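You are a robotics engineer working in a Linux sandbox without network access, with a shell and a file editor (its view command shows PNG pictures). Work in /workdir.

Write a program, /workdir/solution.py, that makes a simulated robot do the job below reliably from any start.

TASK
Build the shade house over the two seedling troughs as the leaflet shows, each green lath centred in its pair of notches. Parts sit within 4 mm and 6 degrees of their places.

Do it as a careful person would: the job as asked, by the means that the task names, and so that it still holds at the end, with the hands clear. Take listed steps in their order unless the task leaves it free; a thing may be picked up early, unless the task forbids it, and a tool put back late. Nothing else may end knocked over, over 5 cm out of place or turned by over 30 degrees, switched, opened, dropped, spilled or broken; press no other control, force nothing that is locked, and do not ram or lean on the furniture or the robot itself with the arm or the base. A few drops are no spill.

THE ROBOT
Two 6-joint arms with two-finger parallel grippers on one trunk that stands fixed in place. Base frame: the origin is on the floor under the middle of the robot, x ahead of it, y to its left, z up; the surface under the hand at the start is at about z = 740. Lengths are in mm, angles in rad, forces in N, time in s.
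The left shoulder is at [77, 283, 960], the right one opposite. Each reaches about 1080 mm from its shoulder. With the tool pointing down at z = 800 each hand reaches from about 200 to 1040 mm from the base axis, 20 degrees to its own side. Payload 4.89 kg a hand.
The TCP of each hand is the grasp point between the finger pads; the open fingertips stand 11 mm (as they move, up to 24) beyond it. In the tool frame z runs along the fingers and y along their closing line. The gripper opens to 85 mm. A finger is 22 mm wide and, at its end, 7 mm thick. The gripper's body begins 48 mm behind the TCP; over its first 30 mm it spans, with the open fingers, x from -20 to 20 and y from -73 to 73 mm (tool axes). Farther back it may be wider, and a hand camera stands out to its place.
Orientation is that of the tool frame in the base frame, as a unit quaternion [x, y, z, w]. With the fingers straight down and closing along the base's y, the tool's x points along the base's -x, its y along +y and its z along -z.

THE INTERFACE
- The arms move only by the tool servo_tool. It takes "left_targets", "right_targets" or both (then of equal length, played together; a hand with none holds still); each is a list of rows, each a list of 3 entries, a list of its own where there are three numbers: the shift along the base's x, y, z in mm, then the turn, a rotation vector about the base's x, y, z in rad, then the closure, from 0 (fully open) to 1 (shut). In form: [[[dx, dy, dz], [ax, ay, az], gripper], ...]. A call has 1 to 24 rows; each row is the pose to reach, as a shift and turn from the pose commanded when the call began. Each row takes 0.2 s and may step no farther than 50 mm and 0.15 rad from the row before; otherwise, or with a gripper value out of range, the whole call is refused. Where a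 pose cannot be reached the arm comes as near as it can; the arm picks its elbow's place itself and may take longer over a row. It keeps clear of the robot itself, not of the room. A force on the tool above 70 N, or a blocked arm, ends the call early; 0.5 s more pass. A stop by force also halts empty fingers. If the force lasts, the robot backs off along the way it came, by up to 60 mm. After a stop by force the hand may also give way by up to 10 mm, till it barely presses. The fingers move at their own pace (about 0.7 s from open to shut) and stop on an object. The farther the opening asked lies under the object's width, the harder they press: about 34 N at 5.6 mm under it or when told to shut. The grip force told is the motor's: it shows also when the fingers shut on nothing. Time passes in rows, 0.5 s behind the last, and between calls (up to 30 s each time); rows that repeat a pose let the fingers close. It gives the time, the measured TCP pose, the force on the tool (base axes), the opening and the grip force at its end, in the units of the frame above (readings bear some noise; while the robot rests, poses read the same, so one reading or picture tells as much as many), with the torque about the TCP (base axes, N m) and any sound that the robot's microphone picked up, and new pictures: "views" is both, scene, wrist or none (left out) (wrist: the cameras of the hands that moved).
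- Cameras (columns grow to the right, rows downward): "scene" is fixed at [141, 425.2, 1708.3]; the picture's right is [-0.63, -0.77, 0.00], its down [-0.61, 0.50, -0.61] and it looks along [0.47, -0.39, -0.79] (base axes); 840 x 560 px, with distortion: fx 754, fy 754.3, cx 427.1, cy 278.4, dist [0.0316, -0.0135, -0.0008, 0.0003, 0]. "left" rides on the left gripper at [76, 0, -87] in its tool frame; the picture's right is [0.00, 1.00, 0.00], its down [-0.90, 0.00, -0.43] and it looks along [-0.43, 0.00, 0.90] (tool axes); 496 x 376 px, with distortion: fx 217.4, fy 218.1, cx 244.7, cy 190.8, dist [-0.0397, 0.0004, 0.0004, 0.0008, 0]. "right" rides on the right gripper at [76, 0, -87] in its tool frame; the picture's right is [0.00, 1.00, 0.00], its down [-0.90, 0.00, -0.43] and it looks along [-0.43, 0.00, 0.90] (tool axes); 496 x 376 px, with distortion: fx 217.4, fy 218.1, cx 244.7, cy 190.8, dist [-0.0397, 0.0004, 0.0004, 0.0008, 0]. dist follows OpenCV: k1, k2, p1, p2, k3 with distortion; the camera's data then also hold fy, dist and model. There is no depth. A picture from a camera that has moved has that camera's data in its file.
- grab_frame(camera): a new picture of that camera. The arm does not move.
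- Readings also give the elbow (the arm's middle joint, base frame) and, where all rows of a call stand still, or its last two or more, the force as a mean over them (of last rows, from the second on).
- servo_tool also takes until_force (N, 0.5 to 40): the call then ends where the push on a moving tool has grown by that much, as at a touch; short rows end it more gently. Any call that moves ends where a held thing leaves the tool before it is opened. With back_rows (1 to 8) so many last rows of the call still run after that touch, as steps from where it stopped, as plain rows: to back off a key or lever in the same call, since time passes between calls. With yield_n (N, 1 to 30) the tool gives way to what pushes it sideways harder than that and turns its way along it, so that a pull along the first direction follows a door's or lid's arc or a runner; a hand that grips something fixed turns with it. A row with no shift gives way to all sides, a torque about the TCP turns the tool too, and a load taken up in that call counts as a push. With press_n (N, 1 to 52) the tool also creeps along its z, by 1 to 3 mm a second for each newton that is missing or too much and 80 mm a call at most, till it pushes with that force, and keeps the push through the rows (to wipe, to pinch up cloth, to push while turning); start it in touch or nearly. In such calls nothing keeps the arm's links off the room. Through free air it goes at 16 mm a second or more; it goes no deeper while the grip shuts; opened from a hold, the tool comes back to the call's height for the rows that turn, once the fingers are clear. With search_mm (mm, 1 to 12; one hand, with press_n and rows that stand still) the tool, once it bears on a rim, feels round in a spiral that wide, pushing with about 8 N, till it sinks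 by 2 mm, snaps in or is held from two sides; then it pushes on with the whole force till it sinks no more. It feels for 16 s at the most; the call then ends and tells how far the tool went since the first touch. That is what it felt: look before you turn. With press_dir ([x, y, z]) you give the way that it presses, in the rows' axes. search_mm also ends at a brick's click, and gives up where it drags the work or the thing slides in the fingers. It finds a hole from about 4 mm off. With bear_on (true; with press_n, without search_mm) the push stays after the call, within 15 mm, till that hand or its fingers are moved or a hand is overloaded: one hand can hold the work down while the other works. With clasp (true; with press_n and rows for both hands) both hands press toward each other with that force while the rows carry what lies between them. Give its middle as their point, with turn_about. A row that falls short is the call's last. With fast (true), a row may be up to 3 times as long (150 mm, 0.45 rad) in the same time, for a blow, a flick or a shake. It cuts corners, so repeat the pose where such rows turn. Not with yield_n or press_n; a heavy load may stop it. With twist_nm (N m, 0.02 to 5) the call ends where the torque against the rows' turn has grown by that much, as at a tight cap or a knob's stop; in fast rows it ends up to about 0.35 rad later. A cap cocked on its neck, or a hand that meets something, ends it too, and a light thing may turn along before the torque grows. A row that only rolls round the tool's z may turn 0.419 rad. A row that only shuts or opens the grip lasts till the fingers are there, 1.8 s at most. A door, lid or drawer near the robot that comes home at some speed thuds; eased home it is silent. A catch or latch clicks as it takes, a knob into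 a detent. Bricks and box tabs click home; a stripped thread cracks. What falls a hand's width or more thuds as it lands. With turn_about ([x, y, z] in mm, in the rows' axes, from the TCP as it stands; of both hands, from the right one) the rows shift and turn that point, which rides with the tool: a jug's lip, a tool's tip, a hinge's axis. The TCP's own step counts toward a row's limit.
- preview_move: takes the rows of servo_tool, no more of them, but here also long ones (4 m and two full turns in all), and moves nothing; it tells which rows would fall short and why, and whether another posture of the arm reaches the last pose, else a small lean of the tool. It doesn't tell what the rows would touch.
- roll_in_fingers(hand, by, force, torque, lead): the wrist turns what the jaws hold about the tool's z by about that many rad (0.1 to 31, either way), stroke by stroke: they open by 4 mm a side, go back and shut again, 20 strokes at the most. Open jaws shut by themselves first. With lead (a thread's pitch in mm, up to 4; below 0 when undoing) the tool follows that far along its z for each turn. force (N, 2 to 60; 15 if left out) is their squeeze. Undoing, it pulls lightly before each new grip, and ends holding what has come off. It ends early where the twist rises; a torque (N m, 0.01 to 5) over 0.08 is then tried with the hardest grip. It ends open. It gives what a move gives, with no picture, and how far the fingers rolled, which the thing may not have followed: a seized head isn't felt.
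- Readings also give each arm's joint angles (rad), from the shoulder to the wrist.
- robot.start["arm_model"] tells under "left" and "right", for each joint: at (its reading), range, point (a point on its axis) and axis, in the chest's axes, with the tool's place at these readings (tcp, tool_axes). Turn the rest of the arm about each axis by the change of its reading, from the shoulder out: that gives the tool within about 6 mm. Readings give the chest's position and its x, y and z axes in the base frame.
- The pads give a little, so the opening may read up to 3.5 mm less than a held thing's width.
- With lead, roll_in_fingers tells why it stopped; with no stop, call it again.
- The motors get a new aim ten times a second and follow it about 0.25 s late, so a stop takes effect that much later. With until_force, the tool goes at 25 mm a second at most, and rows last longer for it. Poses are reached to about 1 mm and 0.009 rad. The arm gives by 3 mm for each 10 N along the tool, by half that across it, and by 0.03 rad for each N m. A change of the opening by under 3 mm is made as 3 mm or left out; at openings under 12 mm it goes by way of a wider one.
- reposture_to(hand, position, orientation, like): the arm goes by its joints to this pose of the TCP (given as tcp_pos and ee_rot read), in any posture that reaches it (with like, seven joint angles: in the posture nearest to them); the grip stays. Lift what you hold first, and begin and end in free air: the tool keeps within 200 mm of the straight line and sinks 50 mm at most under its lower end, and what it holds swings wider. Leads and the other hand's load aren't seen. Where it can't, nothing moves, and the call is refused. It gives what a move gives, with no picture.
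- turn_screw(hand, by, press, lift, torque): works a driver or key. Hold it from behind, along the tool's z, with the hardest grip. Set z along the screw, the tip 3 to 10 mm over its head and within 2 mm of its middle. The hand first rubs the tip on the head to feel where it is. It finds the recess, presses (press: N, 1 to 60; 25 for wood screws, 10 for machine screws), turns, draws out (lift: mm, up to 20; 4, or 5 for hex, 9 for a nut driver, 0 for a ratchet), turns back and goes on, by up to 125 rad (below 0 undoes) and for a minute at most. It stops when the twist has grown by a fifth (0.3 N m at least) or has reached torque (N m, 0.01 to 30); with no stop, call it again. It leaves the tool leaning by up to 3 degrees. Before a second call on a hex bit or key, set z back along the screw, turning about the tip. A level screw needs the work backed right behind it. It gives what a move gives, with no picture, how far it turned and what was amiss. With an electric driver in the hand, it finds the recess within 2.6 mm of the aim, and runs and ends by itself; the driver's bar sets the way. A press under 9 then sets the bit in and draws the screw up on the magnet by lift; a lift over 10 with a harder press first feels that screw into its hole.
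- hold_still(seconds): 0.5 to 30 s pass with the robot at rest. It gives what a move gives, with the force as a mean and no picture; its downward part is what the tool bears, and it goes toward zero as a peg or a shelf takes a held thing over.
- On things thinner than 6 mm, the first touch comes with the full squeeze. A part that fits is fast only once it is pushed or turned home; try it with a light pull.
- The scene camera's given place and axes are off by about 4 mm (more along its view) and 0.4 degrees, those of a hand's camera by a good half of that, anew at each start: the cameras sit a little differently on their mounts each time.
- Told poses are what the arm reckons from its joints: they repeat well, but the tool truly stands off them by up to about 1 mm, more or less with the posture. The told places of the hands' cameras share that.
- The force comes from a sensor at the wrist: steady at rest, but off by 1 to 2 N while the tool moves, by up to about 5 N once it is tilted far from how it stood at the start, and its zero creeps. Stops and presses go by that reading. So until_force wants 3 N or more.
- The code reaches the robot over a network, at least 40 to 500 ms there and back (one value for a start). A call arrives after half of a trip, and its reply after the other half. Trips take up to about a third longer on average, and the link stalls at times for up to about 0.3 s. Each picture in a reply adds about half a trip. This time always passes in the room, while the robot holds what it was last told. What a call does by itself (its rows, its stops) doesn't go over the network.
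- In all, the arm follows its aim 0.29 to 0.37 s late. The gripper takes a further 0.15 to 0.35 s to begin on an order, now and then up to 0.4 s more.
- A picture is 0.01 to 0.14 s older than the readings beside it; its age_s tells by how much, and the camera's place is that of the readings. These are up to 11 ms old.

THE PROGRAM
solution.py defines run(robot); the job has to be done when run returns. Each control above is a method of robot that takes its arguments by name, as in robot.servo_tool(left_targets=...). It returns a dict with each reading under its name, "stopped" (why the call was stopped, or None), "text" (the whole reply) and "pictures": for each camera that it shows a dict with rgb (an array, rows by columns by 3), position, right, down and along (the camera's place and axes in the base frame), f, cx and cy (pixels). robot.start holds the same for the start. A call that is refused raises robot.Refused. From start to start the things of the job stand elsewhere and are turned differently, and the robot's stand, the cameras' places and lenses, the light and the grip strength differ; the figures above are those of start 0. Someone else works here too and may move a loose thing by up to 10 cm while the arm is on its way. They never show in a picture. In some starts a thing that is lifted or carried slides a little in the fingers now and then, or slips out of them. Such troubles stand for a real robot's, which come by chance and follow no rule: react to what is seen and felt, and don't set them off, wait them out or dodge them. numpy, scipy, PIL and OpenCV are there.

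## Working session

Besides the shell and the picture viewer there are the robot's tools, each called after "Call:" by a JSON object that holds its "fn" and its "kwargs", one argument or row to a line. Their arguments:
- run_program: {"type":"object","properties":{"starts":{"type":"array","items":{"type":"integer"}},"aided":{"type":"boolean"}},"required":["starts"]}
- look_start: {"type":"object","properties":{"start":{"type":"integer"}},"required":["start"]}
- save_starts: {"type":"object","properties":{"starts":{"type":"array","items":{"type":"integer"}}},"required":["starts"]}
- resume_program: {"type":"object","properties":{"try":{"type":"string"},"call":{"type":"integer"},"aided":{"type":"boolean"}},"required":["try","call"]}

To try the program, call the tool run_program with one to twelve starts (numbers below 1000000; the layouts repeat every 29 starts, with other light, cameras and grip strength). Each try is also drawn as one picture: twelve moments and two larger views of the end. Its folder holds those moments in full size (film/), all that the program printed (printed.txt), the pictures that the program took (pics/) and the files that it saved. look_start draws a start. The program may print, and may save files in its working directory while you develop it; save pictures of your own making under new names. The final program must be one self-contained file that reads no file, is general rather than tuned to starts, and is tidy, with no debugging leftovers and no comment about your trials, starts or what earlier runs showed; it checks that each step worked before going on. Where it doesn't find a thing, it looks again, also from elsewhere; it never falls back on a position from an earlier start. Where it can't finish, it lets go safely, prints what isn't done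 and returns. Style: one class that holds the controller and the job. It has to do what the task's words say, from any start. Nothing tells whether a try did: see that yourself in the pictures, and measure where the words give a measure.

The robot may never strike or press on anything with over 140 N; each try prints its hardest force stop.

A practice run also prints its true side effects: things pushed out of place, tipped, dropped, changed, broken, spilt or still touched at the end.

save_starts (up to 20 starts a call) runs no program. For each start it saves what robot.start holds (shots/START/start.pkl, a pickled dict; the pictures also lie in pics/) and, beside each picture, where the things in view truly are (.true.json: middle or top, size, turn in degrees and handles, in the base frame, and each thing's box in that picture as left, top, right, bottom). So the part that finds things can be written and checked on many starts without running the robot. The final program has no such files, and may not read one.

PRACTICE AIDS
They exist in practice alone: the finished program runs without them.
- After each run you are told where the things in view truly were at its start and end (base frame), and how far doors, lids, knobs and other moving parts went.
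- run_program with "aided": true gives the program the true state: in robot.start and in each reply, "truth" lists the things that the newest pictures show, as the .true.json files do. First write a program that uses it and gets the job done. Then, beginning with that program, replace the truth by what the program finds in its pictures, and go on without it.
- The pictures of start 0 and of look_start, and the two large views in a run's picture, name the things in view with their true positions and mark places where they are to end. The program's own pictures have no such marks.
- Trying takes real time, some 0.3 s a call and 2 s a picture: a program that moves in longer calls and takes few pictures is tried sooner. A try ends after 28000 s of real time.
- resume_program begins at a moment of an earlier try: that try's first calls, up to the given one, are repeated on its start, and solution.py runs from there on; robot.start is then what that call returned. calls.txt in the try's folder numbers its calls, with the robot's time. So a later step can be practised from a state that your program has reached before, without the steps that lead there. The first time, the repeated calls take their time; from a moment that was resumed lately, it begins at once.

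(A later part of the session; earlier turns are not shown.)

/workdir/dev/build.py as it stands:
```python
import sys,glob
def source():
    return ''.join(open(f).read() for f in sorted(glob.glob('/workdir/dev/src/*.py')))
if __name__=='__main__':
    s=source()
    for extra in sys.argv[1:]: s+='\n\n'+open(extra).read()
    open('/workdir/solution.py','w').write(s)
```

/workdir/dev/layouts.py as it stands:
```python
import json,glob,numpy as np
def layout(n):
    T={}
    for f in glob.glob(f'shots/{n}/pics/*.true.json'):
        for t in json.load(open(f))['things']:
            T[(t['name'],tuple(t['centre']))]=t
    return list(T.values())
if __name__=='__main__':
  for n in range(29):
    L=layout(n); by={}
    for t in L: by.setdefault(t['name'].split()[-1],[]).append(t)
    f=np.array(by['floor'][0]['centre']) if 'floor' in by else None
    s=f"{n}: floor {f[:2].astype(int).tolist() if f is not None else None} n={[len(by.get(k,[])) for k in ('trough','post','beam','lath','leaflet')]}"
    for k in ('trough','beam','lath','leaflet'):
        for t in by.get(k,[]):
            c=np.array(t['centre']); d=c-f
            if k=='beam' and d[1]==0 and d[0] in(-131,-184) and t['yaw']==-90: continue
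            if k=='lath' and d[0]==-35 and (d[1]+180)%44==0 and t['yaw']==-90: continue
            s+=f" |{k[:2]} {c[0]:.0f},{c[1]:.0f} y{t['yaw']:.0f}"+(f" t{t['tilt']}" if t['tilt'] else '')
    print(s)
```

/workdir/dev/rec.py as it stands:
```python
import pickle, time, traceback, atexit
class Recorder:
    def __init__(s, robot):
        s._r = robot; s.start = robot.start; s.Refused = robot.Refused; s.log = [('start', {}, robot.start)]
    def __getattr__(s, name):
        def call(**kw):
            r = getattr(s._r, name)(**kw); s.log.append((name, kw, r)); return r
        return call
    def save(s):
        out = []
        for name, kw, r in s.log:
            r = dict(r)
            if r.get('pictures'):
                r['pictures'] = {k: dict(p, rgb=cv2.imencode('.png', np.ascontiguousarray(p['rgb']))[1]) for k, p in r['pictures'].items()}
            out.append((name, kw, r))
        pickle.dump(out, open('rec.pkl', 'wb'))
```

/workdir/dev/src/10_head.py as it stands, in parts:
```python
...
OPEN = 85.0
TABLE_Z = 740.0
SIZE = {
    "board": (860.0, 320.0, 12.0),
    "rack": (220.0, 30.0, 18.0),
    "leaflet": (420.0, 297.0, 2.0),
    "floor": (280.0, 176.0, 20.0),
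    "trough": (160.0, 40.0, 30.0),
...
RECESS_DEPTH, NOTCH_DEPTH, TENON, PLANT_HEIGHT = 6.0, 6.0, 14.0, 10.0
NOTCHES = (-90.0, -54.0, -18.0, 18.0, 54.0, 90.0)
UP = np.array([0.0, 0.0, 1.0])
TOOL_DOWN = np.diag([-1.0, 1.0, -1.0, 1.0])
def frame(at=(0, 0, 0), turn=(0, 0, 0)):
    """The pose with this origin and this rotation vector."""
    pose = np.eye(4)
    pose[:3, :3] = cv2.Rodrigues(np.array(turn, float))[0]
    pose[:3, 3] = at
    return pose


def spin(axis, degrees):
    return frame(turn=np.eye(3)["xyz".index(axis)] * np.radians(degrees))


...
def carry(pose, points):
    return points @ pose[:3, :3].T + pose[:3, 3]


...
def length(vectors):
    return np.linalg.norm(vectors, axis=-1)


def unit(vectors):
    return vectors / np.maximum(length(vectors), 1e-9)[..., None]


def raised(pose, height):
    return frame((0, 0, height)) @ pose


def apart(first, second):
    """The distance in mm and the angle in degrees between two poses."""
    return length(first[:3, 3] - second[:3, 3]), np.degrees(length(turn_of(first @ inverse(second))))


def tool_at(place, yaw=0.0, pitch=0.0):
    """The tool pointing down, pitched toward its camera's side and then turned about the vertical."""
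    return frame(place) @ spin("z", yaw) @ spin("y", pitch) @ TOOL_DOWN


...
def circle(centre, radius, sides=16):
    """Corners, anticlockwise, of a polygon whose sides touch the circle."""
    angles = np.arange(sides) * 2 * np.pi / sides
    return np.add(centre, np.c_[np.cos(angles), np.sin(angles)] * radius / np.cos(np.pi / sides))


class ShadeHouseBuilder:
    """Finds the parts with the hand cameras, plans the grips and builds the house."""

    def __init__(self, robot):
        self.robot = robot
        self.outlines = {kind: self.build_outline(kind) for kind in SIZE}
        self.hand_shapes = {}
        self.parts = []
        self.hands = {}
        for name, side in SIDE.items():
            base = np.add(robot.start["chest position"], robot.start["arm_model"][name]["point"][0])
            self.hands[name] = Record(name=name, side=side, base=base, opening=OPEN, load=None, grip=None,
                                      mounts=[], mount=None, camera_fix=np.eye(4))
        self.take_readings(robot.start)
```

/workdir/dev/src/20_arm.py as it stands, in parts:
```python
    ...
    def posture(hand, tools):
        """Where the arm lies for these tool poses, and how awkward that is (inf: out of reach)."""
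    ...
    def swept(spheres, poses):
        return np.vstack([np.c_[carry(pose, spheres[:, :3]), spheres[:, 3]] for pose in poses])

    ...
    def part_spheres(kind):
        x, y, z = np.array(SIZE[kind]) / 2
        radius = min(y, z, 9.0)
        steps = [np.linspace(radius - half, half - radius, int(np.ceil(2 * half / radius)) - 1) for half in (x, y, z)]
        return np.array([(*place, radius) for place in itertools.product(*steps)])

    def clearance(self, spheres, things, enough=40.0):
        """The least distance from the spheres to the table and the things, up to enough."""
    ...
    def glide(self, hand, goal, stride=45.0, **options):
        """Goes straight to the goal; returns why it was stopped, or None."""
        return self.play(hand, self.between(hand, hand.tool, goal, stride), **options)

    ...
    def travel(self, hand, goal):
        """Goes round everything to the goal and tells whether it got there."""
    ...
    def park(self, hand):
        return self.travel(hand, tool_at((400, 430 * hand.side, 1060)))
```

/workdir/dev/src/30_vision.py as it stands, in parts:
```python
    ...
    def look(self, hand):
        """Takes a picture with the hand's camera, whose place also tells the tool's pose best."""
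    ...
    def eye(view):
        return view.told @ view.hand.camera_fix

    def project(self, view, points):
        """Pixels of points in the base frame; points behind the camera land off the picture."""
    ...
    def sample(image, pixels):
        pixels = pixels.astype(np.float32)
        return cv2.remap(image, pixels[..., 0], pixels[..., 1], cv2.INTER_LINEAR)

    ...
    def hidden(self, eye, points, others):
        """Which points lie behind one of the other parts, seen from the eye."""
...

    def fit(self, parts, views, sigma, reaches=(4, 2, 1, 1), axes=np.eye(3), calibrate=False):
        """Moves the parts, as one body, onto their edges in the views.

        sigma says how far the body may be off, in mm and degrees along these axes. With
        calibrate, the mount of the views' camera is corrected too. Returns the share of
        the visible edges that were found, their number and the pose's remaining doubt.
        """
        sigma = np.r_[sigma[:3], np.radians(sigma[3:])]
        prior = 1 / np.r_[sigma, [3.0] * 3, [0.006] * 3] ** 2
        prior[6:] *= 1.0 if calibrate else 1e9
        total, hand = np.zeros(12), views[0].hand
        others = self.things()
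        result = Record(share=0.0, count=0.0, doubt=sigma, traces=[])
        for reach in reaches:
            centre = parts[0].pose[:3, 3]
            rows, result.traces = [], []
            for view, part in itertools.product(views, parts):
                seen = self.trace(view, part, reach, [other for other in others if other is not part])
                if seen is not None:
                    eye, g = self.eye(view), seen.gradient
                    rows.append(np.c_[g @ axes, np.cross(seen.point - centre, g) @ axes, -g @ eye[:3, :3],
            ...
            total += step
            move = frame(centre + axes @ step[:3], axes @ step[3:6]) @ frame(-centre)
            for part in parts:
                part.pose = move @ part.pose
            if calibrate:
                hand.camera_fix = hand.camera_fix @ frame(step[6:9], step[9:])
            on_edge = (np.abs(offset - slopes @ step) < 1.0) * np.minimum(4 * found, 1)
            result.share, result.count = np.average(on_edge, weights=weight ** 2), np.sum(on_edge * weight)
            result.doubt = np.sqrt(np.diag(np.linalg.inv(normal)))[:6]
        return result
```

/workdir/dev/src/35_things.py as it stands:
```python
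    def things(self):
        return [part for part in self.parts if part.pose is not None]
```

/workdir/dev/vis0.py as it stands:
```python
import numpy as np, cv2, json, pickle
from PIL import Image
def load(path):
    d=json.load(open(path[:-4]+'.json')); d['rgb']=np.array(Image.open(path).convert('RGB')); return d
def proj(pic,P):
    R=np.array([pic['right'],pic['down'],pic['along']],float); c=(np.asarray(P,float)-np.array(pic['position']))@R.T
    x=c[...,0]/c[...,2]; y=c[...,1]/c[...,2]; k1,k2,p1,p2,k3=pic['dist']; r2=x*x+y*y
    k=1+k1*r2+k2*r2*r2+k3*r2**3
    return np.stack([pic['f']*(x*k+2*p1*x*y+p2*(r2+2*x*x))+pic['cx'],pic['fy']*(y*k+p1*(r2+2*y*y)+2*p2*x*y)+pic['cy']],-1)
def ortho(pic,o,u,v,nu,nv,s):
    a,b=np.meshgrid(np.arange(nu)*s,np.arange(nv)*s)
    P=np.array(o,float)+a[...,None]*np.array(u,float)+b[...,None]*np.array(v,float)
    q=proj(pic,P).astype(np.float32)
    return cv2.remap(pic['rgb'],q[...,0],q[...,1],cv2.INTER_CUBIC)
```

View /workdir/v/a.png

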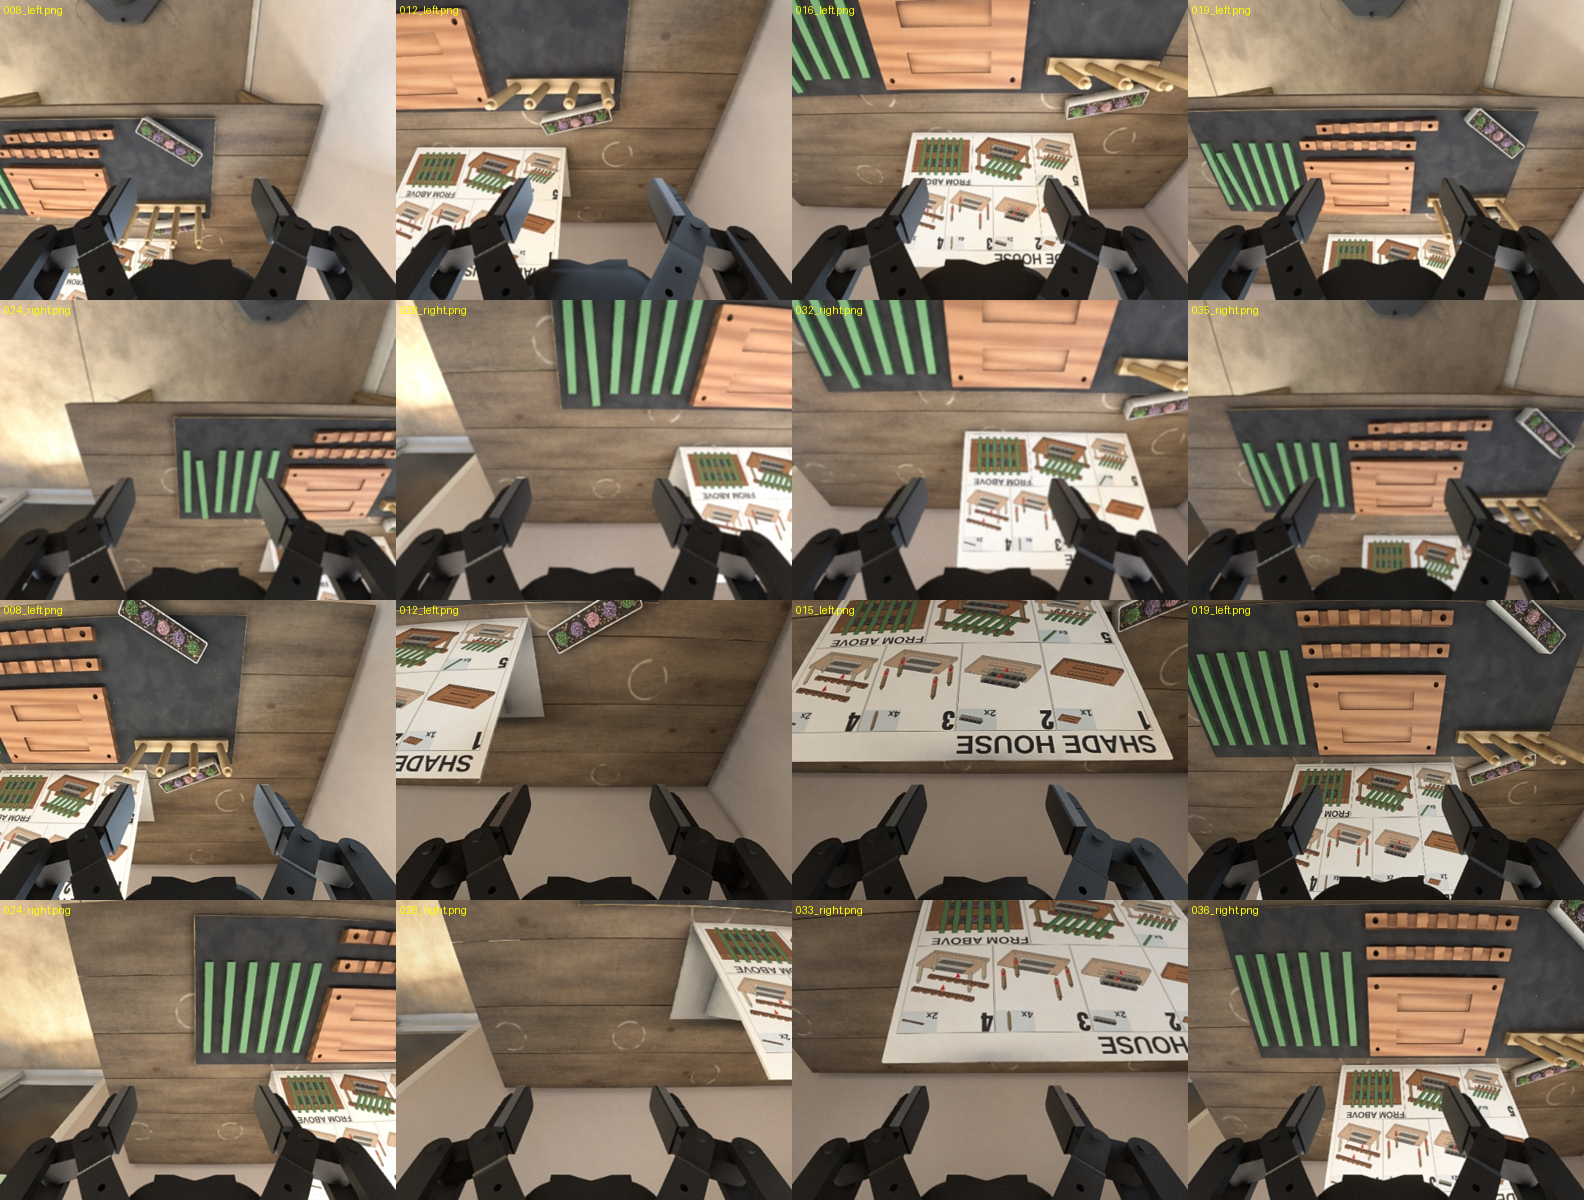

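```bash
cd /workdir; cat > dev/col.py <<'EOF'
import sys; sys.path.insert(0,'dev')
from vis0 import *; from layouts import layout
from collections import defaultdict
np.set_printoptions(precision=2,suppress=True,linewidth=200)
S=defaultdict(list)
for n in range(32):
    L=layout(n); f=[t for t in L if 'floor' in t['name']][0]['centre']; f=np.array(f)
    for cam in ('left','right'):
        pic=load(f'shots/{n}/pics/000_{cam}.png'); im=cv2.GaussianBlur(pic['rgb'].astype(np.float32),(0,0),0.7)
        def add(k,P):
            q=proj(pic,np.array(P,float)); ok=(q[:,0]>3)&(q[:,0]<492)&(q[:,1]>3)&(q[:,1]<215)
            if ok.sum()>=max(1,len(q)//3): S[k].append(np.median(im[q[ok,1].round().astype(int),q[ok,0].round().astype(int)],0))
        for t in L:
            k=t['name'].split()[-1]; c=np.array(t['centre']); yaw=np.radians(t['yaw']+(90 if k=='lath' else 0)); u=np.array([np.cos(yaw),np.sin(yaw),0]); top=np.array([*c[:2],t['foot_top_z'][1]])
            if t['tilt']: continue
            if k=='lath': add(k,[top+u*s for s in range(-80,81,20)])
            if k=='beam': add(k,[top+u*s for s in (-108,-72,-36,0,36,72,108)])
            if k=='floor': add(k,[top+u*s for s in range(-120,121,20)])
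            if k=='trough':
                for nm,ss in (('green',(-60,60)),('purple',(-30,30)),('pink',(0,))): add(nm,[top+u*s+(dx,dy,-5) for s in ss for dx in (-4,0,4) for dy in (-4,0,4)])
            if k=='post': add(k,[c+(0,0,z) for z in range(-30,50,10)])
        add('board',[f+(dx,dy,-10) for dx in (-200,-160,-100) for dy in (-400,-300,-200,170,200)])
        add('table',[f+(dx,dy,-22) for dx in (-150,-50,50) for dy in (-520,-560,520,560)])
        add('rack',[f+(45+dx,dy,8) for dx in (-10,) for dy in (240,300,360)])
for k,v in S.items():
    v=np.array(v); a=np.log((v[:,0]+10)/(v[:,1]+10)); b=np.log((v[:,2]+10)/(v[:,1]+10)); P=(2,15,50,85,98)
    print(f'{k:7}',len(v),'G',np.percentile(v[:,1],P).round(),'R/G',np.percentile(a,P),'B/G',np.percentile(b,P))
EOF
python dev/col.py
```

```text
green   57 G [113. 123. 138. 152. 167.] R/G [-0.36 -0.25 -0.22 -0.18 -0.11] B/G [-0.46 -0.44 -0.4  -0.37 -0.31]
purple  54 G [108. 115. 129. 141. 152.] R/G [-0.    0.12  0.15  0.17  0.19] B/G [0.07 0.14 0.16 0.18 0.25]
pink    54 G [132. 141. 153. 170. 187.] R/G [0.11 0.21 0.24 0.26 0.28] B/G [-0.02 -0.01  0.01  0.03  0.09]
post    99 G [ 91. 103. 124. 150. 177.] R/G [0.03 0.16 0.19 0.24 0.29] B/G [-0.45 -0.41 -0.35 -0.31 -0.25]
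beam    104 G [133. 146. 164. 182. 198.] R/G [0.2  0.25 0.29 0.32 0.34] B/G [-0.32 -0.3  -0.27 -0.24 -0.21]
floor   54 G [145. 158. 170. 185. 197.] R/G [0.22 0.26 0.28 0.31 0.33] B/G [-0.3  -0.28 -0.25 -0.22 -0.2 ]
board   51 G [60. 67. 79. 84. 91.] R/G [-0.05 -0.02  0.01  0.03  0.04] B/G [-0.09 -0.03  0.    0.03  0.04]
table   62 G [ 93. 105. 116. 136. 145.] R/G [0.08 0.11 0.14 0.17 0.19] B/G [-0.21 -0.19 -0.17 -0.16 -0.13]
rack    30 G [159. 193. 208. 226. 241.] R/G [-0.    0.08  0.11  0.14  0.15] B/G [-0.26 -0.25 -0.22 -0.21 -0.18]
lath    215 G [123. 179. 200. 216. 229.] R/G [-0.36 -0.3  -0.27 -0.25 -0.18] B/G [-0.35 -0.34 -0.32 -0.3  -0.23]
```

```bash
cd /workdir; rm dev/src/35_things.py; python - <<'EOF'
p='/workdir/dev/src/10_head.py'
s=open(p).read()
s=s.replace('''UP = np.array''','''RACK_ON_BOARD = (-300.0, 100.0, 15.0)
LEAFLET_LEAN = 62.0
# Each kind's colour as log(red / green), log(blue / green) and how far it may stray.
COLOUR = {
    "board": (0.0, 0.0, 0.07),
    "leaflet": (0.02, -0.04, 0.07),
    "rack": (0.12, -0.25, 0.10),
    "floor": (0.30, -0.27, 0.07),
    "trough": (0.19, 0.12, 0.11),
    "post": (0.18, -0.36, 0.07),
    "beam": (0.30, -0.27, 0.07),
    "lath": (-0.28, -0.32, 0.11),
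}
MAP_X, MAP_Y = np.arange(250, 1150, 2.5), np.arange(-750, 750, 2.5)
UP = np.array''')
s=s.replace('''        self.parts = []
''','''        counts = {"trough": 2, "post": 4, "beam": 2, "lath": 6}
        self.parts = [Record(kind=kind, pose=None, seat=None) for kind in SIZE for _ in range(counts.get(kind, 1))]
        self.board, self.rack, self.leaflet, self.floor = self.parts[:4]
''')
open(p,'w').write(s)
p='/workdir/dev/src/30_vision.py'
s=open(p).read()
s=s.replace('''    def fit(self, parts, views, sigma, reaches=(4, 2, 1, 1), axes=np.eye(3), calibrate=False):''','''    def fit(self, parts, views, sigma, reaches=(4, 2, 1, 1), axes=np.eye(3), calibrate=False):''')
s=s.replace('''        result = Record(share=0.0, count=0.0, doubt=sigma, traces=[])''','''        result = Record(share=0.0, count=0.0, visible=0.0, doubt=sigma, traces=[])''')
s=s.replace('''            result.doubt = np.sqrt''','''            result.visible = np.sum(weight)
            result.doubt = np.sqrt''')
open(p,'w').write(s)
EOF
cat > dev/src/40_find.py <<'EOF'
    # ----------------------------------------------------------------- finding

    def things(self, kind=None):
        """The parts, or those of one kind, whose place is known."""
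        return [part for part in self.parts if part.pose is not None and kind in (None, part.kind)]

    @staticmethod
    def likeness(kind, colours):
        """How much, from 0 to 1, these colours are the kind's."""
        red, green, blue = np.moveaxis(colours + 10, -1, 0)
        redness, blueness, spread = COLOUR[kind]
        stray = (np.log(red / green) - redness) ** 2 + (np.log(blue / green) - blueness) ** 2
        light = {"board": (135 - green) / 25, "leaflet": (green - 135) / 30}.get(kind, (green - 45) / 30)
        return np.clip(1.4 * np.exp(-0.5 * stray / spread ** 2), 0, 1) * np.clip(light, 0, 1)

    def silhouette(self, view, parts):
        mask = np.zeros(view.clear.shape, np.uint8)
        corners = np.array(list(itertools.product((-1, 1), repeat=3)))
        for pose, half, radius in itertools.chain(*map(self.solids, parts)):
            pixels = self.project(view, carry(pose, corners * (half + radius + 1)))
            cv2.fillConvexPoly(mask, cv2.convexHull(np.round(pixels).astype(np.int32)), 1)
        return mask

    def colour_map(self, kind, views, level):
        """A plan of where the views show the kind's colour at this height, known things left out."""
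        grid = np.stack(np.meshgrid(MAP_X, MAP_Y, [level]), -1)[:, :, 0]
        known = [thing for thing in self.things() if thing is not self.board]
        tall = [thing for thing in known if thing.pose[2, 3] > level + 20]
        alike = [thing for thing in known if self.likeness_between(kind, thing.kind)]
        total, weights = 0.0, 0.0
        for view in views:
            pixels = self.project(view, grid)
            weight = self.sample(view.clear * (1 - self.silhouette(view, tall)), pixels)
            weight = weight * (400 / length(grid - self.eye(view)[:3, 3])) ** 4
            total += weight * self.sample(self.likeness(kind, view.image) * (1 - self.silhouette(view, alike)), pixels)
            weights += weight
        return (total / (weights + 0.03)).astype(np.float32)

    @staticmethod
    def likeness_between(kind, other):
        return kind != "board" and (other == "leaflet" or length(np.subtract(COLOUR[kind], COLOUR[other])) < 0.15)

    @staticmethod
    def peaks(plan, half, rim_weight, yaws, front_only=False):
        """The likeliest places (x, y, yaw) of a bright rectangle on the plan, the best first."""
        cell = MAP_X[1] - MAP_X[0]
        reach = int((np.hypot(*half) + 12) / cell)
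        u, v = np.meshgrid(*[np.arange(-reach, reach + 1) * cell] * 2)
        best, best_yaw = np.zeros_like(plan), np.zeros_like(plan)
        for yaw in yaws:
            cos, sin = np.cos(np.radians(yaw)), np.sin(np.radians(yaw))
            along, across = cos * u + sin * v, cos * v - sin * u
            outside = np.maximum(np.abs(along) - half[0], np.abs(across) - half[1])
            inner = np.clip(0.5 - outside / cell, 0, 1)
            rim = (outside > 3) & (outside < 10) & ((across < 0) | (not front_only))
            score = cv2.filter2D(plan, -1, inner / inner.sum() - rim_weight * rim / rim.sum(), borderType=0)
            best_yaw[score > best] = yaw
            best = np.maximum(best, score)
        while best.max() > 0.2:
            row, column = np.unravel_index(best.argmax(), best.shape)
            yield MAP_X[column], MAP_Y[row], best_yaw[row, column]
            cv2.ellipse(best, (int(column), int(row)), (int(half[0] / cell) + 4, int(half[1] / cell) + 4),
                        float(best_yaw[row, column]), 0, 360, 0, -1)

    def guesses(self, kind, views, rest):
        """Lists of poses in which a part of this kind may lie on something of the height rest."""
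        x, y, z = np.array(SIZE[kind]) / 2
        if kind == "leaflet":
            foot = frame((0, -12, 0)) @ spin("x", LEAFLET_LEAN) @ frame((0, y, 0))
            spots = self.peaks(self.colour_map(kind, views, rest), (x, 12), 1.0, range(-135, -44, 3), True)
            return [[frame((a, b, rest)) @ spin("z", yaw) @ foot] for a, b, yaw in itertools.islice(spots, 4)]
        result = []
        if kind == "post":
            plan = np.mean([self.colour_map(kind, views, rest + height) for height in (45, 70, 95, 120)], 0)
            spots = self.peaks(plan, (7, 7), 0.7, [0])
            result = [[frame((a, b, rest + x + 4)) @ spin("y", -90)] for a, b, _ in itertools.islice(spots, 4)]
        half = {"trough": (40, 9), "post": (x - TENON, y)}.get(kind, (x, y))
        rolls = {"beam": (0, 90, -90, 180), "lath": (0, 90)}.get(kind, (0,))
        spots = self.peaks(self.colour_map(kind, views, rest + 2 * z), half, 0.6, range(0, 180, 3))
        return result + [[frame((a, b, rest + z)) @ spin("z", yaw) @ spin("x", roll) for roll in rolls]
                         for a, b, yaw in itertools.islice(spots, 3)]

    def shows_colour(self, part, views):
        """How much the views show the part's colour where it is thought to be; 1 if they can't tell."""
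        x, _, z = np.array(SIZE[part.kind]) / 2
        line = np.linspace((-32, 0, z), (32, 0, z), 9) if part.kind == "trough" else np.outer(np.linspace(-0.75, 0.75, 15), (x, 0, 0))
        points, others = carry(part.pose, line), [thing for thing in self.things() if thing is not part]
        colours = []
        for view in views:
            pixels = self.project(view, points)[:, None]
            free = (self.sample(view.clear, pixels)[:, 0] > 0.9) & ~self.hidden(self.eye(view)[:3, 3], points, others)
            colours.extend(self.sample(view.image, pixels)[free, 0])
        return np.mean(self.likeness(part.kind, np.array(colours))) if len(colours) > 3 else 1.0

    def find(self, part, views, rests=(TABLE_Z + 12,)):
        """Looks for the part in these views, at these heights, and tells whether it is found."""
        flat = part.kind in ("board", "floor")
        sigma = (10, 10, 3, 0.01, 0.01, 4) if flat else (10, 10, 10, 12, 12, 6)
        for rest in rests:
            part.pose = None
            for poses in self.guesses(part.kind, views, rest):
                trials = []
                for part.pose in poses:
                    found = self.fit([part], views, sigma, (12, 8, 5, 3, 2, 1.5, 1))
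                    trials.append((found.share, found.count, part.pose))
                share, count, part.pose = max(trials, key=lambda trial: trial[0] * trial[1] ** 0.3)
                colour = 1.0 if part.kind in ("board", "leaflet") else self.shows_colour(part, views)
                self.note("find", part.kind, round(share, 2), int(count), round(colour, 2), part.pose[:3, 3].round(1))
                if share > 0.45 and count > 25 and colour > 0.4:
                    return True
        part.pose = None
        return False

    def note(self, *words):
        print(*words)

EOF
cat > dev/util.py <<'EOF'
import sys,pickle,time,glob; sys.path.insert(0,'/workdir/dev')
from build import source
exec(source())
from layouts import layout
from PIL import Image
np.set_printoptions(precision=2,suppress=True,linewidth=200)
def loadrec(path):
    log=pickle.load(open(path+'/rec.pkl','rb'))
    for n,k,r in log:
        for p in (r.get('pictures') or {}).values(): p['rgb']=cv2.imdecode(p['rgb'],cv2.IMREAD_UNCHANGED)
    return log
class Replay:
    Refused=RuntimeError
    def __init__(s,log): s.log=log; s.start=log[0][2]; s.i=1
    def __getattr__(s,name):
        def call(**kw):
            n,k,r=s.log[s.i]; assert n==name,(s.i,n,name); s.i+=1; return r
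        return call
def views_of(log,cls=None):
    rp=Replay(log); b=(cls or ShadeHouseBuilder)(rp); V=[]
    for i,(n,k,r) in enumerate(log):
        if n=='grab_frame':
            rp.i=i-1; v=b.look(b.hands[k['camera']]); v.call=i; v.tool=v.hand.tool; V.append(v)
    return b,V
def overlay(res,scale=2):
    out={}
    for view,t in res.traces:
        if id(view) not in out:
            im=np.clip(view.image,0,255)*(0.6+0.4*view.clear[...,None])
            out[id(view)]=cv2.resize(im.astype(np.uint8),None,fx=scale,fy=scale,interpolation=cv2.INTER_CUBIC)
        im=out[id(view)]
        for p,a,o,f in zip(t.pixel,t.across,t.offset,t.found):
            q=(p+0.5)*scale-0.5; e=(p+a*o+0.5)*scale-0.5
            cv2.circle(im,tuple(int(round(x)) for x in q),1,(0,0,255) if f>0.25 and abs(o)<1 else (255,0,0),-1)
            if f>0.25: cv2.line(im,tuple(int(round(x)) for x in q),tuple(int(round(x)) for x in e),(0,255,255),1)
    return list(out.values())
def tile(ims,path='/workdir/v/a.png',cols=2):
    h,w=ims[0].shape[:2]; W=np.zeros((h*((len(ims)+cols-1)//cols),w*cols,3),np.uint8)
    for i,im in enumerate(ims): W[(i//cols)*h:(i//cols+1)*h,(i%cols)*w:(i%cols+1)*w]=im if im.ndim==3 else im[...,None]
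    Image.fromarray(W).save(path)
EOF
cat > dev/t4.py <<'EOF'
from util import *
for path in sys.argv[1:]:
    b,V=views_of(loadrec(path)); print(path)
    t=time.time()
    b.find(b.floor,[V[3]]); b.find(b.leaflet,V[:4],(740,))
    for h in b.hands.values():
        r=b.fit([b.floor],[v for v in V if v.hand is h],(5,5,.5,.01,.01,2) if h.name=='left' else (.1,.1,.1,.01,.01,.01),(8,5,3,2,1,1),calibrate=True)
    b.find(b.board,V,(740,))
    for p in b.parts[4:]: b.find(p,V)
    print(time.time()-t)
EOF
python dev/t4.py runs/006_start11 runs/006_start2 2>&1 | tail -60
```

```text
runs/006_start11
find floor 0.97 153 0.92 [780.   -1.9 756.5]
find leaflet 0.88 45 1.0 [1062.3   82.8  866.7]
find board 0.71 527 1.0 [720.8  -3.1 740.8]
find trough 0.9 205 0.88 [614.5 320.5 761.3]
find trough 0.79 267 0.57 [894.7 326.3 756.9]
find post 0.47 28 0.86 [500.8 466.3 823.9]
find post 0.32 19 0.91 [ 505.  -471.   824.2]
find post 0.74 105 0.96 [819.9 386.5 819.2]
find post 0.32 19 0.91 [ 505.  -471.   824.2]
find post 0.84 138 0.9 [823.  328.2 819.9]
find post 0.32 19 0.91 [ 505.  -471.   824.2]
find post 0.88 146 0.92 [823.  268.2 820.3]
find beam 0.84 521 0.94 [602.4  45.3 756.6]
find beam 0.85 536 0.94 [647.1  -2.1 756.8]
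find lath 0.98 311 1.0 [ 742.4 -402.   752.7]
find lath 0.98 329 0.99 [ 769.3 -361.2  752.7]
find lath 0.97 309 0.99 [ 742.6 -314.2  752.6]
find lath 0.98 319 0.98 [ 742.6 -270.2  752.4]
find lath 0.97 314 1.0 [ 742.7 -182.   752.5]
find lath 0.98 318 1.0 [ 742.8 -226.1  752.4]
14.87038254737854
runs/006_start2
find floor 1.0 194 0.63 [678.   49.  762.5]
find leaflet 0.88 47 1.0 [941.  49. 875.]
find board 0.84 583 1.0 [623.1  51.7 746.5]
find trough 0.99 141 0.79 [527.6 450.8 768. ]
find trough 0.97 221 0.76 [597.8 307.7 766.9]
find post 0.87 122 0.99 [724.6 439.8 826.8]
find post 0.8 143 0.81 [724.6 260.7 825.8]
find post 0.81 130 0.73 [724.7 380.4 826.6]
find post 0.27 32 0.59 [731.1 398.3 834.3]
find post 0.32 60 0.43 [733.3 361.6 817.5]
find post 0.83 154 0.88 [724.6 320.5 826.3]
find beam 0.98 404 0.97 [548.6  50.5 761.7]
find beam 0.84 482 0.97 [440.   89.5 751.8]
find lath 0.99 253 1.0 [ 644.6 -217.5  757.9]
find lath 0.99 260 1.0 [ 644.6 -305.6  757.6]
find lath 0.98 255 1.0 [ 644.5 -173.4  758. ]
find lath 0.98 281 1.0 [ 644.6 -129.4  758. ]
find lath 0.99 268 1.0 [ 644.7 -261.6  757.8]
find lath 0.99 269 1.0 [ 655.8 -351.7  757.9]
14.180841207504272
```

```bash
cd /workdir; python - <<'EOF'
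p='/workdir/dev/src/40_find.py'
s=open(p).read()
a=s.index('    def guesses(')
s=s[:a]+'''    def guesses(self, kind, views, rest, count):
        """Lists of poses in which parts of this kind may lie on something of the height rest."""
        x, y, z = np.array(SIZE[kind]) / 2
        if kind == "leaflet":
            foot = frame((0, -12, 0)) @ spin("x", LEAFLET_LEAN) @ frame((0, y, 0))
            spots = self.peaks(self.colour_map(kind, views, rest), (x, 12), 1.0, range(-135, -44, 3), True)
            return [[frame((a, b, rest)) @ spin("z", yaw) @ foot] for a, b, yaw in itertools.islice(spots, count)]
        result = []
        if kind == "post":
            plan = np.min([self.colour_map(kind, views, rest + height) for height in (45, 70, 95, 120)], 0)
            spots = itertools.islice(self.peaks(plan, (7, 7), 0.7, [0]), count + 2)
            result = [[frame((a, b, rest + x + 4)) @ spin("y", -90)] for a, b, _ in spots]
        half = {"trough": (40, 9), "post": (x - TENON, y)}.get(kind, (x, y))
        rolls = {"beam": (0, 90, -90, 180), "lath": (0, 90)}.get(kind, (0,))
        spots = self.peaks(self.colour_map(kind, views, rest + 2 * z), half, 0.6, range(0, 180, 3))
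        return result + [[frame((a, b, rest + z)) @ spin("z", yaw) @ spin("x", roll) for roll in rolls]
                         for a, b, yaw in itertools.islice(spots, count)]

    def shows_colour(self, part, views):
        """How much the views show the part's colour where it is thought to be; 1 if they can't tell."""
        x, _, z = np.array(SIZE[part.kind]) / 2
        line = np.linspace((-32, 0, z), (32, 0, z), 9) if part.kind == "trough" else np.linspace((-0.75 * x, 0, 0), (0.75 * x, 0, 0), 15)
        points, others = carry(part.pose, line), [thing for thing in self.things() if thing is not part]
        colours = []
        for view in views:
            pixels = self.project(view, points)[:, None]
            free = (self.sample(view.clear, pixels)[:, 0] > 0.9) & ~self.hidden(self.eye(view)[:3, 3], points, others)
            colours.extend(self.sample(view.image, pixels)[free, 0])
        return np.mean(self.likeness(part.kind, np.array(colours))) if len(colours) > 3 else 1.0

    def judge(self, kind, pose, views):
        """Fits a part of this kind from a guessed pose; its merit is 0 where the views don't bear it out."""
        trial, fixed = Record(kind=kind, pose=pose), kind in ("board", "rack", "floor")
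        sigma = (10, 10, 0.3, 0.01, 0.01, 4) if fixed else (10, 10, 10, 12, 12, 6)
        found = self.fit([trial], views, sigma, (12, 8, 5, 3, 2, 1.5, 1))
        colour = 1.0 if kind in ("board", "leaflet") else self.shows_colour(trial, views)
        trial.merit = found.share * found.count ** 0.3 * (found.share > 0.5 and found.count > 25 and colour > 0.4)
        self.note("  judge", kind, round(found.share, 2), int(found.count), round(colour, 2), trial.pose[:3, 3].round(1))
        return trial

    def missing(self, kind=None):
        return [part for part in self.parts if part.pose is None and kind in (None, part.kind)]

    def find(self, kind, views, rests=(TABLE_Z + BOARD,)):
        """Looks for the missing parts of a kind in these views, lying at these heights."""
        for rest in rests:
            if not self.missing(kind):
                break
            guesses = self.guesses(kind, views, rest, len(self.missing(kind)) + 2)
            trials = [self.judge(kind, pose, views) for poses in guesses for pose in poses]
            for trial in sorted(trials, key=lambda trial: -trial.merit):
                body = self.swept(self.part_spheres(kind), [trial.pose])
                if trial.merit and self.missing(kind) and self.clearance(body, self.things(kind)) > -4:
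                    self.missing(kind)[0].pose = self.settled(trial)
        return not self.missing(kind)

    @staticmethod
    def settled(part):
        """The part's pose, turned in itself so that z or x is up, and levelled if it nearly is."""
        pose = max((part.pose @ turn for turn in SYMMETRIES.get(part.kind, [np.eye(4)])),
                   key=lambda pose: pose[2, 2] + 2 * pose[2, 0] * (abs(pose[2, 0]) > 0.7))
        axis = pose[:3, np.abs(pose[2, :3]).argmax()]
        lean = np.cross(axis * np.sign(axis[2]), UP)
        if part.kind != "leaflet" and length(lean) < 0.06 and (abs(pose[2, 0]) < 0.015 or abs(pose[2, 0]) > 0.9997):
            pose = frame(pose[:3, 3], lean) @ frame(-pose[:3, 3]) @ pose
        return pose

    def find_rack(self, views):
        """Finds the board, and on one of its two ends the rack."""
        if self.find("board", views, [TABLE_Z]) and self.rack.pose is None:
            places = [self.board.pose @ spin("z", turn) @ frame(RACK_ON_BOARD) for turn in (0, 180)]
            trial = max((self.judge("rack", place, views) for place in places), key=lambda trial: trial.merit)
            self.rack.pose = trial.pose if trial.merit else None

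    def look_at(self, hand, point, distance, yaw=0.0, pitch=0.0):
        """A list with a picture of the point, taken from as near overhead as the arm can; empty if it can't."""
        for other in self.hands.values():
            if other is not hand:
                self.park(other)
        for lean in (0, 12, 24, 36):
            outward = unit(np.cross(point - hand.base, UP)) * np.radians(lean)
            goal = frame(point, outward) @ tool_at((0, 0, 0), yaw, pitch) @ frame((-20, 0, -distance))
            if self.posture(hand, goal).effort[0] < 3 and self.travel(hand, goal):
                return [self.look(hand)]
        return []

    def look_over(self, hand, centre, shift=0.0):
        """Pictures from high above of the hand's half of the work."""
        places = ((-110, 330), (60, 300), (-60, 30))
        return sum((self.look_at(hand, np.array([centre[0] + x + shift, centre[1] + y * hand.side, TABLE_Z]), 325)
                    for x, y in places), [])

    def calibrate(self, hand, far_views):
        """Learns how the camera really sits on the hand from pictures of the floor from all sides."""
        views, centre = [], self.floor.pose[:3, 3]
        for distance, yaw, pitch in ((165, 85, -15), (190, 0, 20), (150, -85, 0), (180, -160, 10)):
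            views += self.look_at(hand, centre, distance, yaw * hand.side, pitch)
        found = self.fit([self.floor], views + far_views, (8, 8, 2, 0.01, 0.01, 2), (10, 6, 4, 2, 1, 1), calibrate=True)
        self.note("calibrated", hand.name, len(views), round(found.share, 2), self.floor.pose[:3, 3].round(2))
        return views

    def survey(self):
        """Finds everything on the table."""
        for hand in self.hands.values():
            self.glide(hand, raised(hand.tool, max(0, 1060 - hand.tool[2, 3])))
        views = []
        for hand, x in itertools.product(self.hands.values(), (600, 750, 450)):
            if self.floor.pose is None:
                views += self.look_at(hand, np.array([x, 30 * hand.side, TABLE_Z]), 325)
                self.find("floor", views)
        if self.floor.pose is None:
            raise Stuck("the floor is not to be seen")
        for hand in self.hands.values():
            for shift in (0, 90):
                if not shift or self.leaflet.pose is None:
                    views += self.look_over(hand, self.floor.pose[:3, 3], shift)
                    self.find("leaflet", views, [TABLE_Z])
            views += self.calibrate(hand, [view for view in views if view.hand is hand])
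        self.leaflet.pose = None
        self.find("leaflet", views, [TABLE_Z])
        for kind in ("post", "trough", "beam", "lath"):
            self.find(kind, views)
        self.find_rack(views)

    def note(self, *words):
        print(*words)

'''
open(p,'w').write(s)
p='/workdir/dev/src/10_head.py'
s=open(p).read()
s=s.replace('TABLE_Z = 740.0','TABLE_Z, BOARD = 740.0, 12.0').replace('"board": (860.0, 320.0, 12.0)','"board": (860.0, 320.0, BOARD)')
s=s.replace('''class ShadeHouseBuilder:''','''# The turns that leave a part looking the same.
SYMMETRIES = {
    "trough": [spin("z", 0), spin("z", 180)],
    "post": [spin("y", end) @ spin("x", roll) for end in (0, 180) for roll in range(0, 360, 15)],
    "beam": [spin("z", 0), spin("z", 180)],
    "lath": [spin("z", turn) @ spin("x", roll) for turn in (0, 180) for roll in (0, 180)],
}


class Stuck(Exception):
    """The job can't go on; the text says why."""


class ShadeHouseBuilder:''')
open(p,'w').write(s)
p='/workdir/dev/src/20_arm.py'
s=open(p).read()
s=s.replace('''        radius = min(y, z, 9.0)
        steps = [np.linspace(radius - half, half - radius, int(np.ceil(2 * half / radius)) - 1) for half in (x, y, z)]
''','''        radius = min(y, z, 9.0)
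        steps = [np.linspace(radius - half, half - radius, min(int(np.ceil(2 * half / radius)) - 1, 36)) for half in (x, y, z)]
''')
s=s.replace('''        return self.travel(hand, tool_at((400, 430 * hand.side, 1060)))''','''        aside = tool_at((400, 430 * hand.side, 1060))
        return max(apart(hand.tool, aside)) < 5 or self.travel(hand, aside)''')
open(p,'w').write(s)
EOF
cat > dev/survey_run.py <<'EOF'
def run(robot):
    rec = Recorder(robot)
    try:
        b = ShadeHouseBuilder(rec)
        b.note = lambda *w: None
        b.survey()
        print([p.kind for p in b.missing()])
    finally:
        rec.save()
EOF
python dev/build.py dev/rec.py dev/survey_run.py; python -c "exec(open('solution.py').read())"
```

```text
(no output)
```

Call:
{"fn": "run_program", "kwargs": {
  "starts": [31,37,40,46]
}}

```text
start 31: the program ran to its end; ended at 106 s after 62 calls; force stops 0; side effects: none; picture: runs/007_start31/film.png
truly, at the start (base frame, mm): seedling trough middle [528.0, 448.0, 772.0], turned 40.0 degrees; seedling trough middle [598.0, 305.0, 772.0], turned -14.0 degrees; round post middle [725.0, 438.0, 825.0], turned -90.0 degrees; round post middle [725.0, 378.0, 825.0], turned -90.0 degrees; round post middle [725.0, 318.0, 825.0], turned -90.0 degrees; round post middle [725.0, 258.0, 825.0], turned -90.0 degrees; notched beam middle [549.0, 48.0, 761.0], turned -90.0 degrees; notched beam middle [441.0, 87.0, 751.0], turned -93.0 degrees; green lath middle [645.0, -132.0, 757.0], turned -90.0 degrees; green lath middle [645.0, -176.0, 757.0], turned -90.0 degrees; green lath middle [645.0, -220.0, 757.0], turned -90.0 degrees; green lath middle [645.0, -264.0, 757.0], turned -90.0 degrees; green lath middle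 [645.0, -308.0, 757.0], turned -90.0 degrees; green lath middle [656.0, -354.0, 757.0], turned -90.0 degrees; shade house floor middle [680.0, 48.0, 762.0], turned -90.0 degrees; black potting board middle [625.0, 48.0, 755.0], turned -90.0 degrees
truly, at the end (base frame, mm): seedling trough middle [528.0, 448.0, 772.0], turned 40.0 degrees; seedling trough middle [598.0, 305.0, 772.0], turned -14.0 degrees; round post middle [725.0, 378.0, 825.0], turned -90.0 degrees; round post middle [725.0, 318.0, 825.0], turned -90.0 degrees; round post middle [725.0, 258.0, 825.0], turned -90.0 degrees; notched beam middle [549.0, 48.0, 761.0], turned -90.0 degrees; notched beam middle [441.0, 87.0, 751.0], turned -93.0 degrees; green lath middle [645.0, -132.0, 757.0], turned -90.0 degrees; green lath middle [645.0, -176.0, 757.0], turned -90.0 degrees; green lath middle [645.0, -220.0, 757.0], turned -90.0 degrees; green lath middle [645.0, -264.0, 757.0], turned -90.0 degrees; green lath middle [645.0, -308.0, 757.0], turned -90.0 degrees; green lath middle [656.0, -354.0, 757.0], turned -90.0 degrees; shade house floor middle [680.0, 48.0, 762.0], turned -90.0 degrees; black potting board middle [625.0, 48.0, 755.0], turned -90.0 degrees; shade house leaflet middle [965.0, 48.0, 873.0], turned -90.0 degrees
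[]

start 37: the program ran to its end; ended at 79 s after 54 calls; force stops 5, the hardest at 70 N; side effects: none; picture: runs/007_start37/film.png
truly, at the start (base frame, mm): seedling trough middle [471.0, 496.0, 772.0], turned 60.0 degrees; seedling trough middle [606.0, 472.0, 772.0], turned -92.0 degrees; round post middle [675.0, 488.0, 825.0], turned -90.0 degrees; round post middle [675.0, 428.0, 825.0], turned -90.0 degrees; round post middle [675.0, 368.0, 825.0], turned -90.0 degrees; round post middle [675.0, 308.0, 825.0], turned -90.0 degrees; notched beam middle [499.0, 98.0, 761.0], turned -90.0 degrees; notched beam middle [446.0, 98.0, 761.0], turned -90.0 degrees; green lath middle [595.0, -82.0, 757.0], turned -90.0 degrees; green lath middle [595.0, -126.0, 757.0], turned -90.0 degrees; green lath middle [595.0, -170.0, 757.0], turned -90.0 degrees; green lath middle [721.0, -180.0, 757.0], turned 178.0 degrees; green lath middle [595.0, -258.0, 757.0], turned -90.0 degrees; green lath middle [687.0, -338.0, 755.0], turned -100.0 degrees; shade house floor middle [630.0, 98.0, 762.0], turned -90.0 degrees; black potting board middle [575.0, 98.0, 755.0], turned -90.0 degrees
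truly, at the end (base frame, mm): seedling trough middle [471.0, 496.0, 772.0], turned 60.0 degrees; seedling trough middle [606.0, 472.0, 772.0], turned -92.0 degrees; round post middle [675.0, 488.0, 825.0], turned -90.0 degrees; round post middle [675.0, 428.0, 825.0], turned -90.0 degrees; round post middle [675.0, 368.0, 825.0], turned -90.0 degrees; round post middle [675.0, 308.0, 825.0], turned -90.0 degrees; notched beam middle [499.0, 98.0, 761.0], turned -90.0 degrees; notched beam middle [446.0, 98.0, 761.0], turned -90.0 degrees; green lath middle [595.0, -82.0, 757.0], turned -90.0 degrees; green lath middle [595.0, -126.0, 757.0], turned -90.0 degrees; green lath middle [595.0, -170.0, 757.0], turned -90.0 degrees; green lath middle [721.0, -180.0, 757.0], turned 178.0 degrees; green lath middle [595.0, -258.0, 757.0], turned -90.0 degrees; green lath middle [687.0, -338.0, 755.0], turned -100.0 degrees; shade house leaflet middle [944.0, 190.0, 873.0], turned -82.0 degrees; shade house floor middle [630.0, 98.0, 762.0], turned -90.0 degrees
['trough']

start 40: the program ran to its end; ended at 89 s after 62 calls; force stops 0; side effects: none; picture: runs/007_start40/film.png
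truly, at the start (base frame, mm): seedling trough middle [617.0, 321.0, 772.0], turned -124.0 degrees; seedling trough middle [897.0, 326.0, 769.0], turned -74.0 degrees; round post middle [825.0, 388.0, 825.0], turned -90.0 degrees; round post middle [825.0, 328.0, 825.0], turned -90.0 degrees; round post middle [825.0, 268.0, 825.0], turned -90.0 degrees; round post middle [825.0, 208.0, 825.0], turned -90.0 degrees; notched beam middle [649.0, -2.0, 761.0], turned -90.0 degrees; notched beam middle [604.0, 45.0, 761.0], turned 92.0 degrees; green lath middle [745.0, -182.0, 757.0], turned -90.0 degrees; green lath middle [745.0, -226.0, 757.0], turned -90.0 degrees; green lath middle [745.0, -270.0, 757.0], turned -90.0 degrees; green lath middle [745.0, -314.0, 757.0], turned -90.0 degrees; green lath middle [772.0, -361.0, 757.0], turned -84.0 degrees; green lath middle [745.0, -402.0, 757.0], turned -90.0 degrees; black potting board middle [725.0, -2.0, 755.0], turned -90.0 degrees; shade house floor middle [780.0, -2.0, 762.0], turned -90.0 degrees
truly, at the end (base frame, mm): seedling trough middle [617.0, 321.0, 772.0], turned -124.0 degrees; seedling trough middle [897.0, 326.0, 769.0], turned -74.0 degrees; round post middle [825.0, 388.0, 825.0], turned -90.0 degrees; round post middle [825.0, 328.0, 825.0], turned -90.0 degrees; round post middle [825.0, 268.0, 825.0], turned -90.0 degrees; round post middle [825.0, 208.0, 825.0], turned -90.0 degrees; notched beam middle [649.0, -2.0, 761.0], turned -90.0 degrees; notched beam middle [604.0, 45.0, 761.0], turned 92.0 degrees; green lath middle [745.0, -182.0, 757.0], turned -90.0 degrees; green lath middle [745.0, -226.0, 757.0], turned -90.0 degrees; green lath middle [745.0, -270.0, 757.0], turned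 -90.0 degrees; green lath middle [745.0, -314.0, 757.0], turned -90.0 degrees; green lath middle [772.0, -361.0, 757.0], turned -84.0 degrees; green lath middle [745.0, -402.0, 757.0], turned -90.0 degrees; shade house floor middle [780.0, -2.0, 762.0], turned -90.0 degrees; black potting board middle [725.0, -2.0, 755.0], turned -90.0 degrees
[]

start 46: the program ran to its end; ended at 104 s after 64 calls; force stops 0; side effects: none; picture: runs/007_start46/film.png
truly, at the start (base frame, mm): seedling trough middle [502.0, 359.0, 772.0], turned -165.0 degrees; seedling trough middle [723.0, 253.0, 772.0], turned 86.0 degrees; round post middle [675.0, 338.0, 825.0], turned -90.0 degrees; round post middle [675.0, 278.0, 825.0], turned -90.0 degrees; round post middle [675.0, 218.0, 825.0], turned -90.0 degrees; round post middle [675.0, 158.0, 825.0], turned -90.0 degrees; notched beam middle [499.0, -52.0, 761.0], turned -90.0 degrees; notched beam middle [431.0, 9.0, 761.0], turned -81.0 degrees; green lath middle [595.0, -232.0, 757.0], turned -90.0 degrees; green lath middle [595.0, -276.0, 757.0], turned -90.0 degrees; green lath middle [595.0, -320.0, 757.0], turned -90.0 degrees; green lath middle [595.0, -364.0, 757.0], turned -90.0 degrees; green lath middle [595.0, -408.0, 757.0], turned -90.0 degrees; green lath middle [697.0, -500.0, 748.0], turned 95.0 degrees; shade house leaflet middle [938.0, -91.0, 873.0], turned -77.0 degrees; shade house floor middle [630.0, -52.0, 762.0], turned -90.0 degrees
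truly, at the end (base frame, mm): seedling trough middle [502.0, 359.0, 772.0], turned -165.0 degrees; seedling trough middle [723.0, 253.0, 772.0], turned 86.0 degrees; round post middle [675.0, 338.0, 825.0], turned -90.0 degrees; round post middle [675.0, 278.0, 825.0], turned -90.0 degrees; round post middle [675.0, 218.0, 825.0], turned -90.0 degrees; round post middle [675.0, 158.0, 825.0], turned -90.0 degrees; notched beam middle [499.0, -52.0, 761.0], turned -90.0 degrees; notched beam middle [431.0, 9.0, 761.0], turned -81.0 degrees; green lath middle [595.0, -232.0, 757.0], turned -90.0 degrees; green lath middle [595.0, -276.0, 757.0], turned -90.0 degrees; green lath middle [595.0, -320.0, 757.0], turned -90.0 degrees; green lath middle [595.0, -364.0, 757.0], turned -90.0 degrees; green lath middle [595.0, -408.0, 757.0], turned -90.0 degrees; green lath middle [697.0, -500.0, 748.0], turned 95.0 degrees; shade house floor middle [630.0, -52.0, 762.0], turned -90.0 degrees; black potting board middle [575.0, -52.0, 755.0], turned -90.0 degrees
['post']
```

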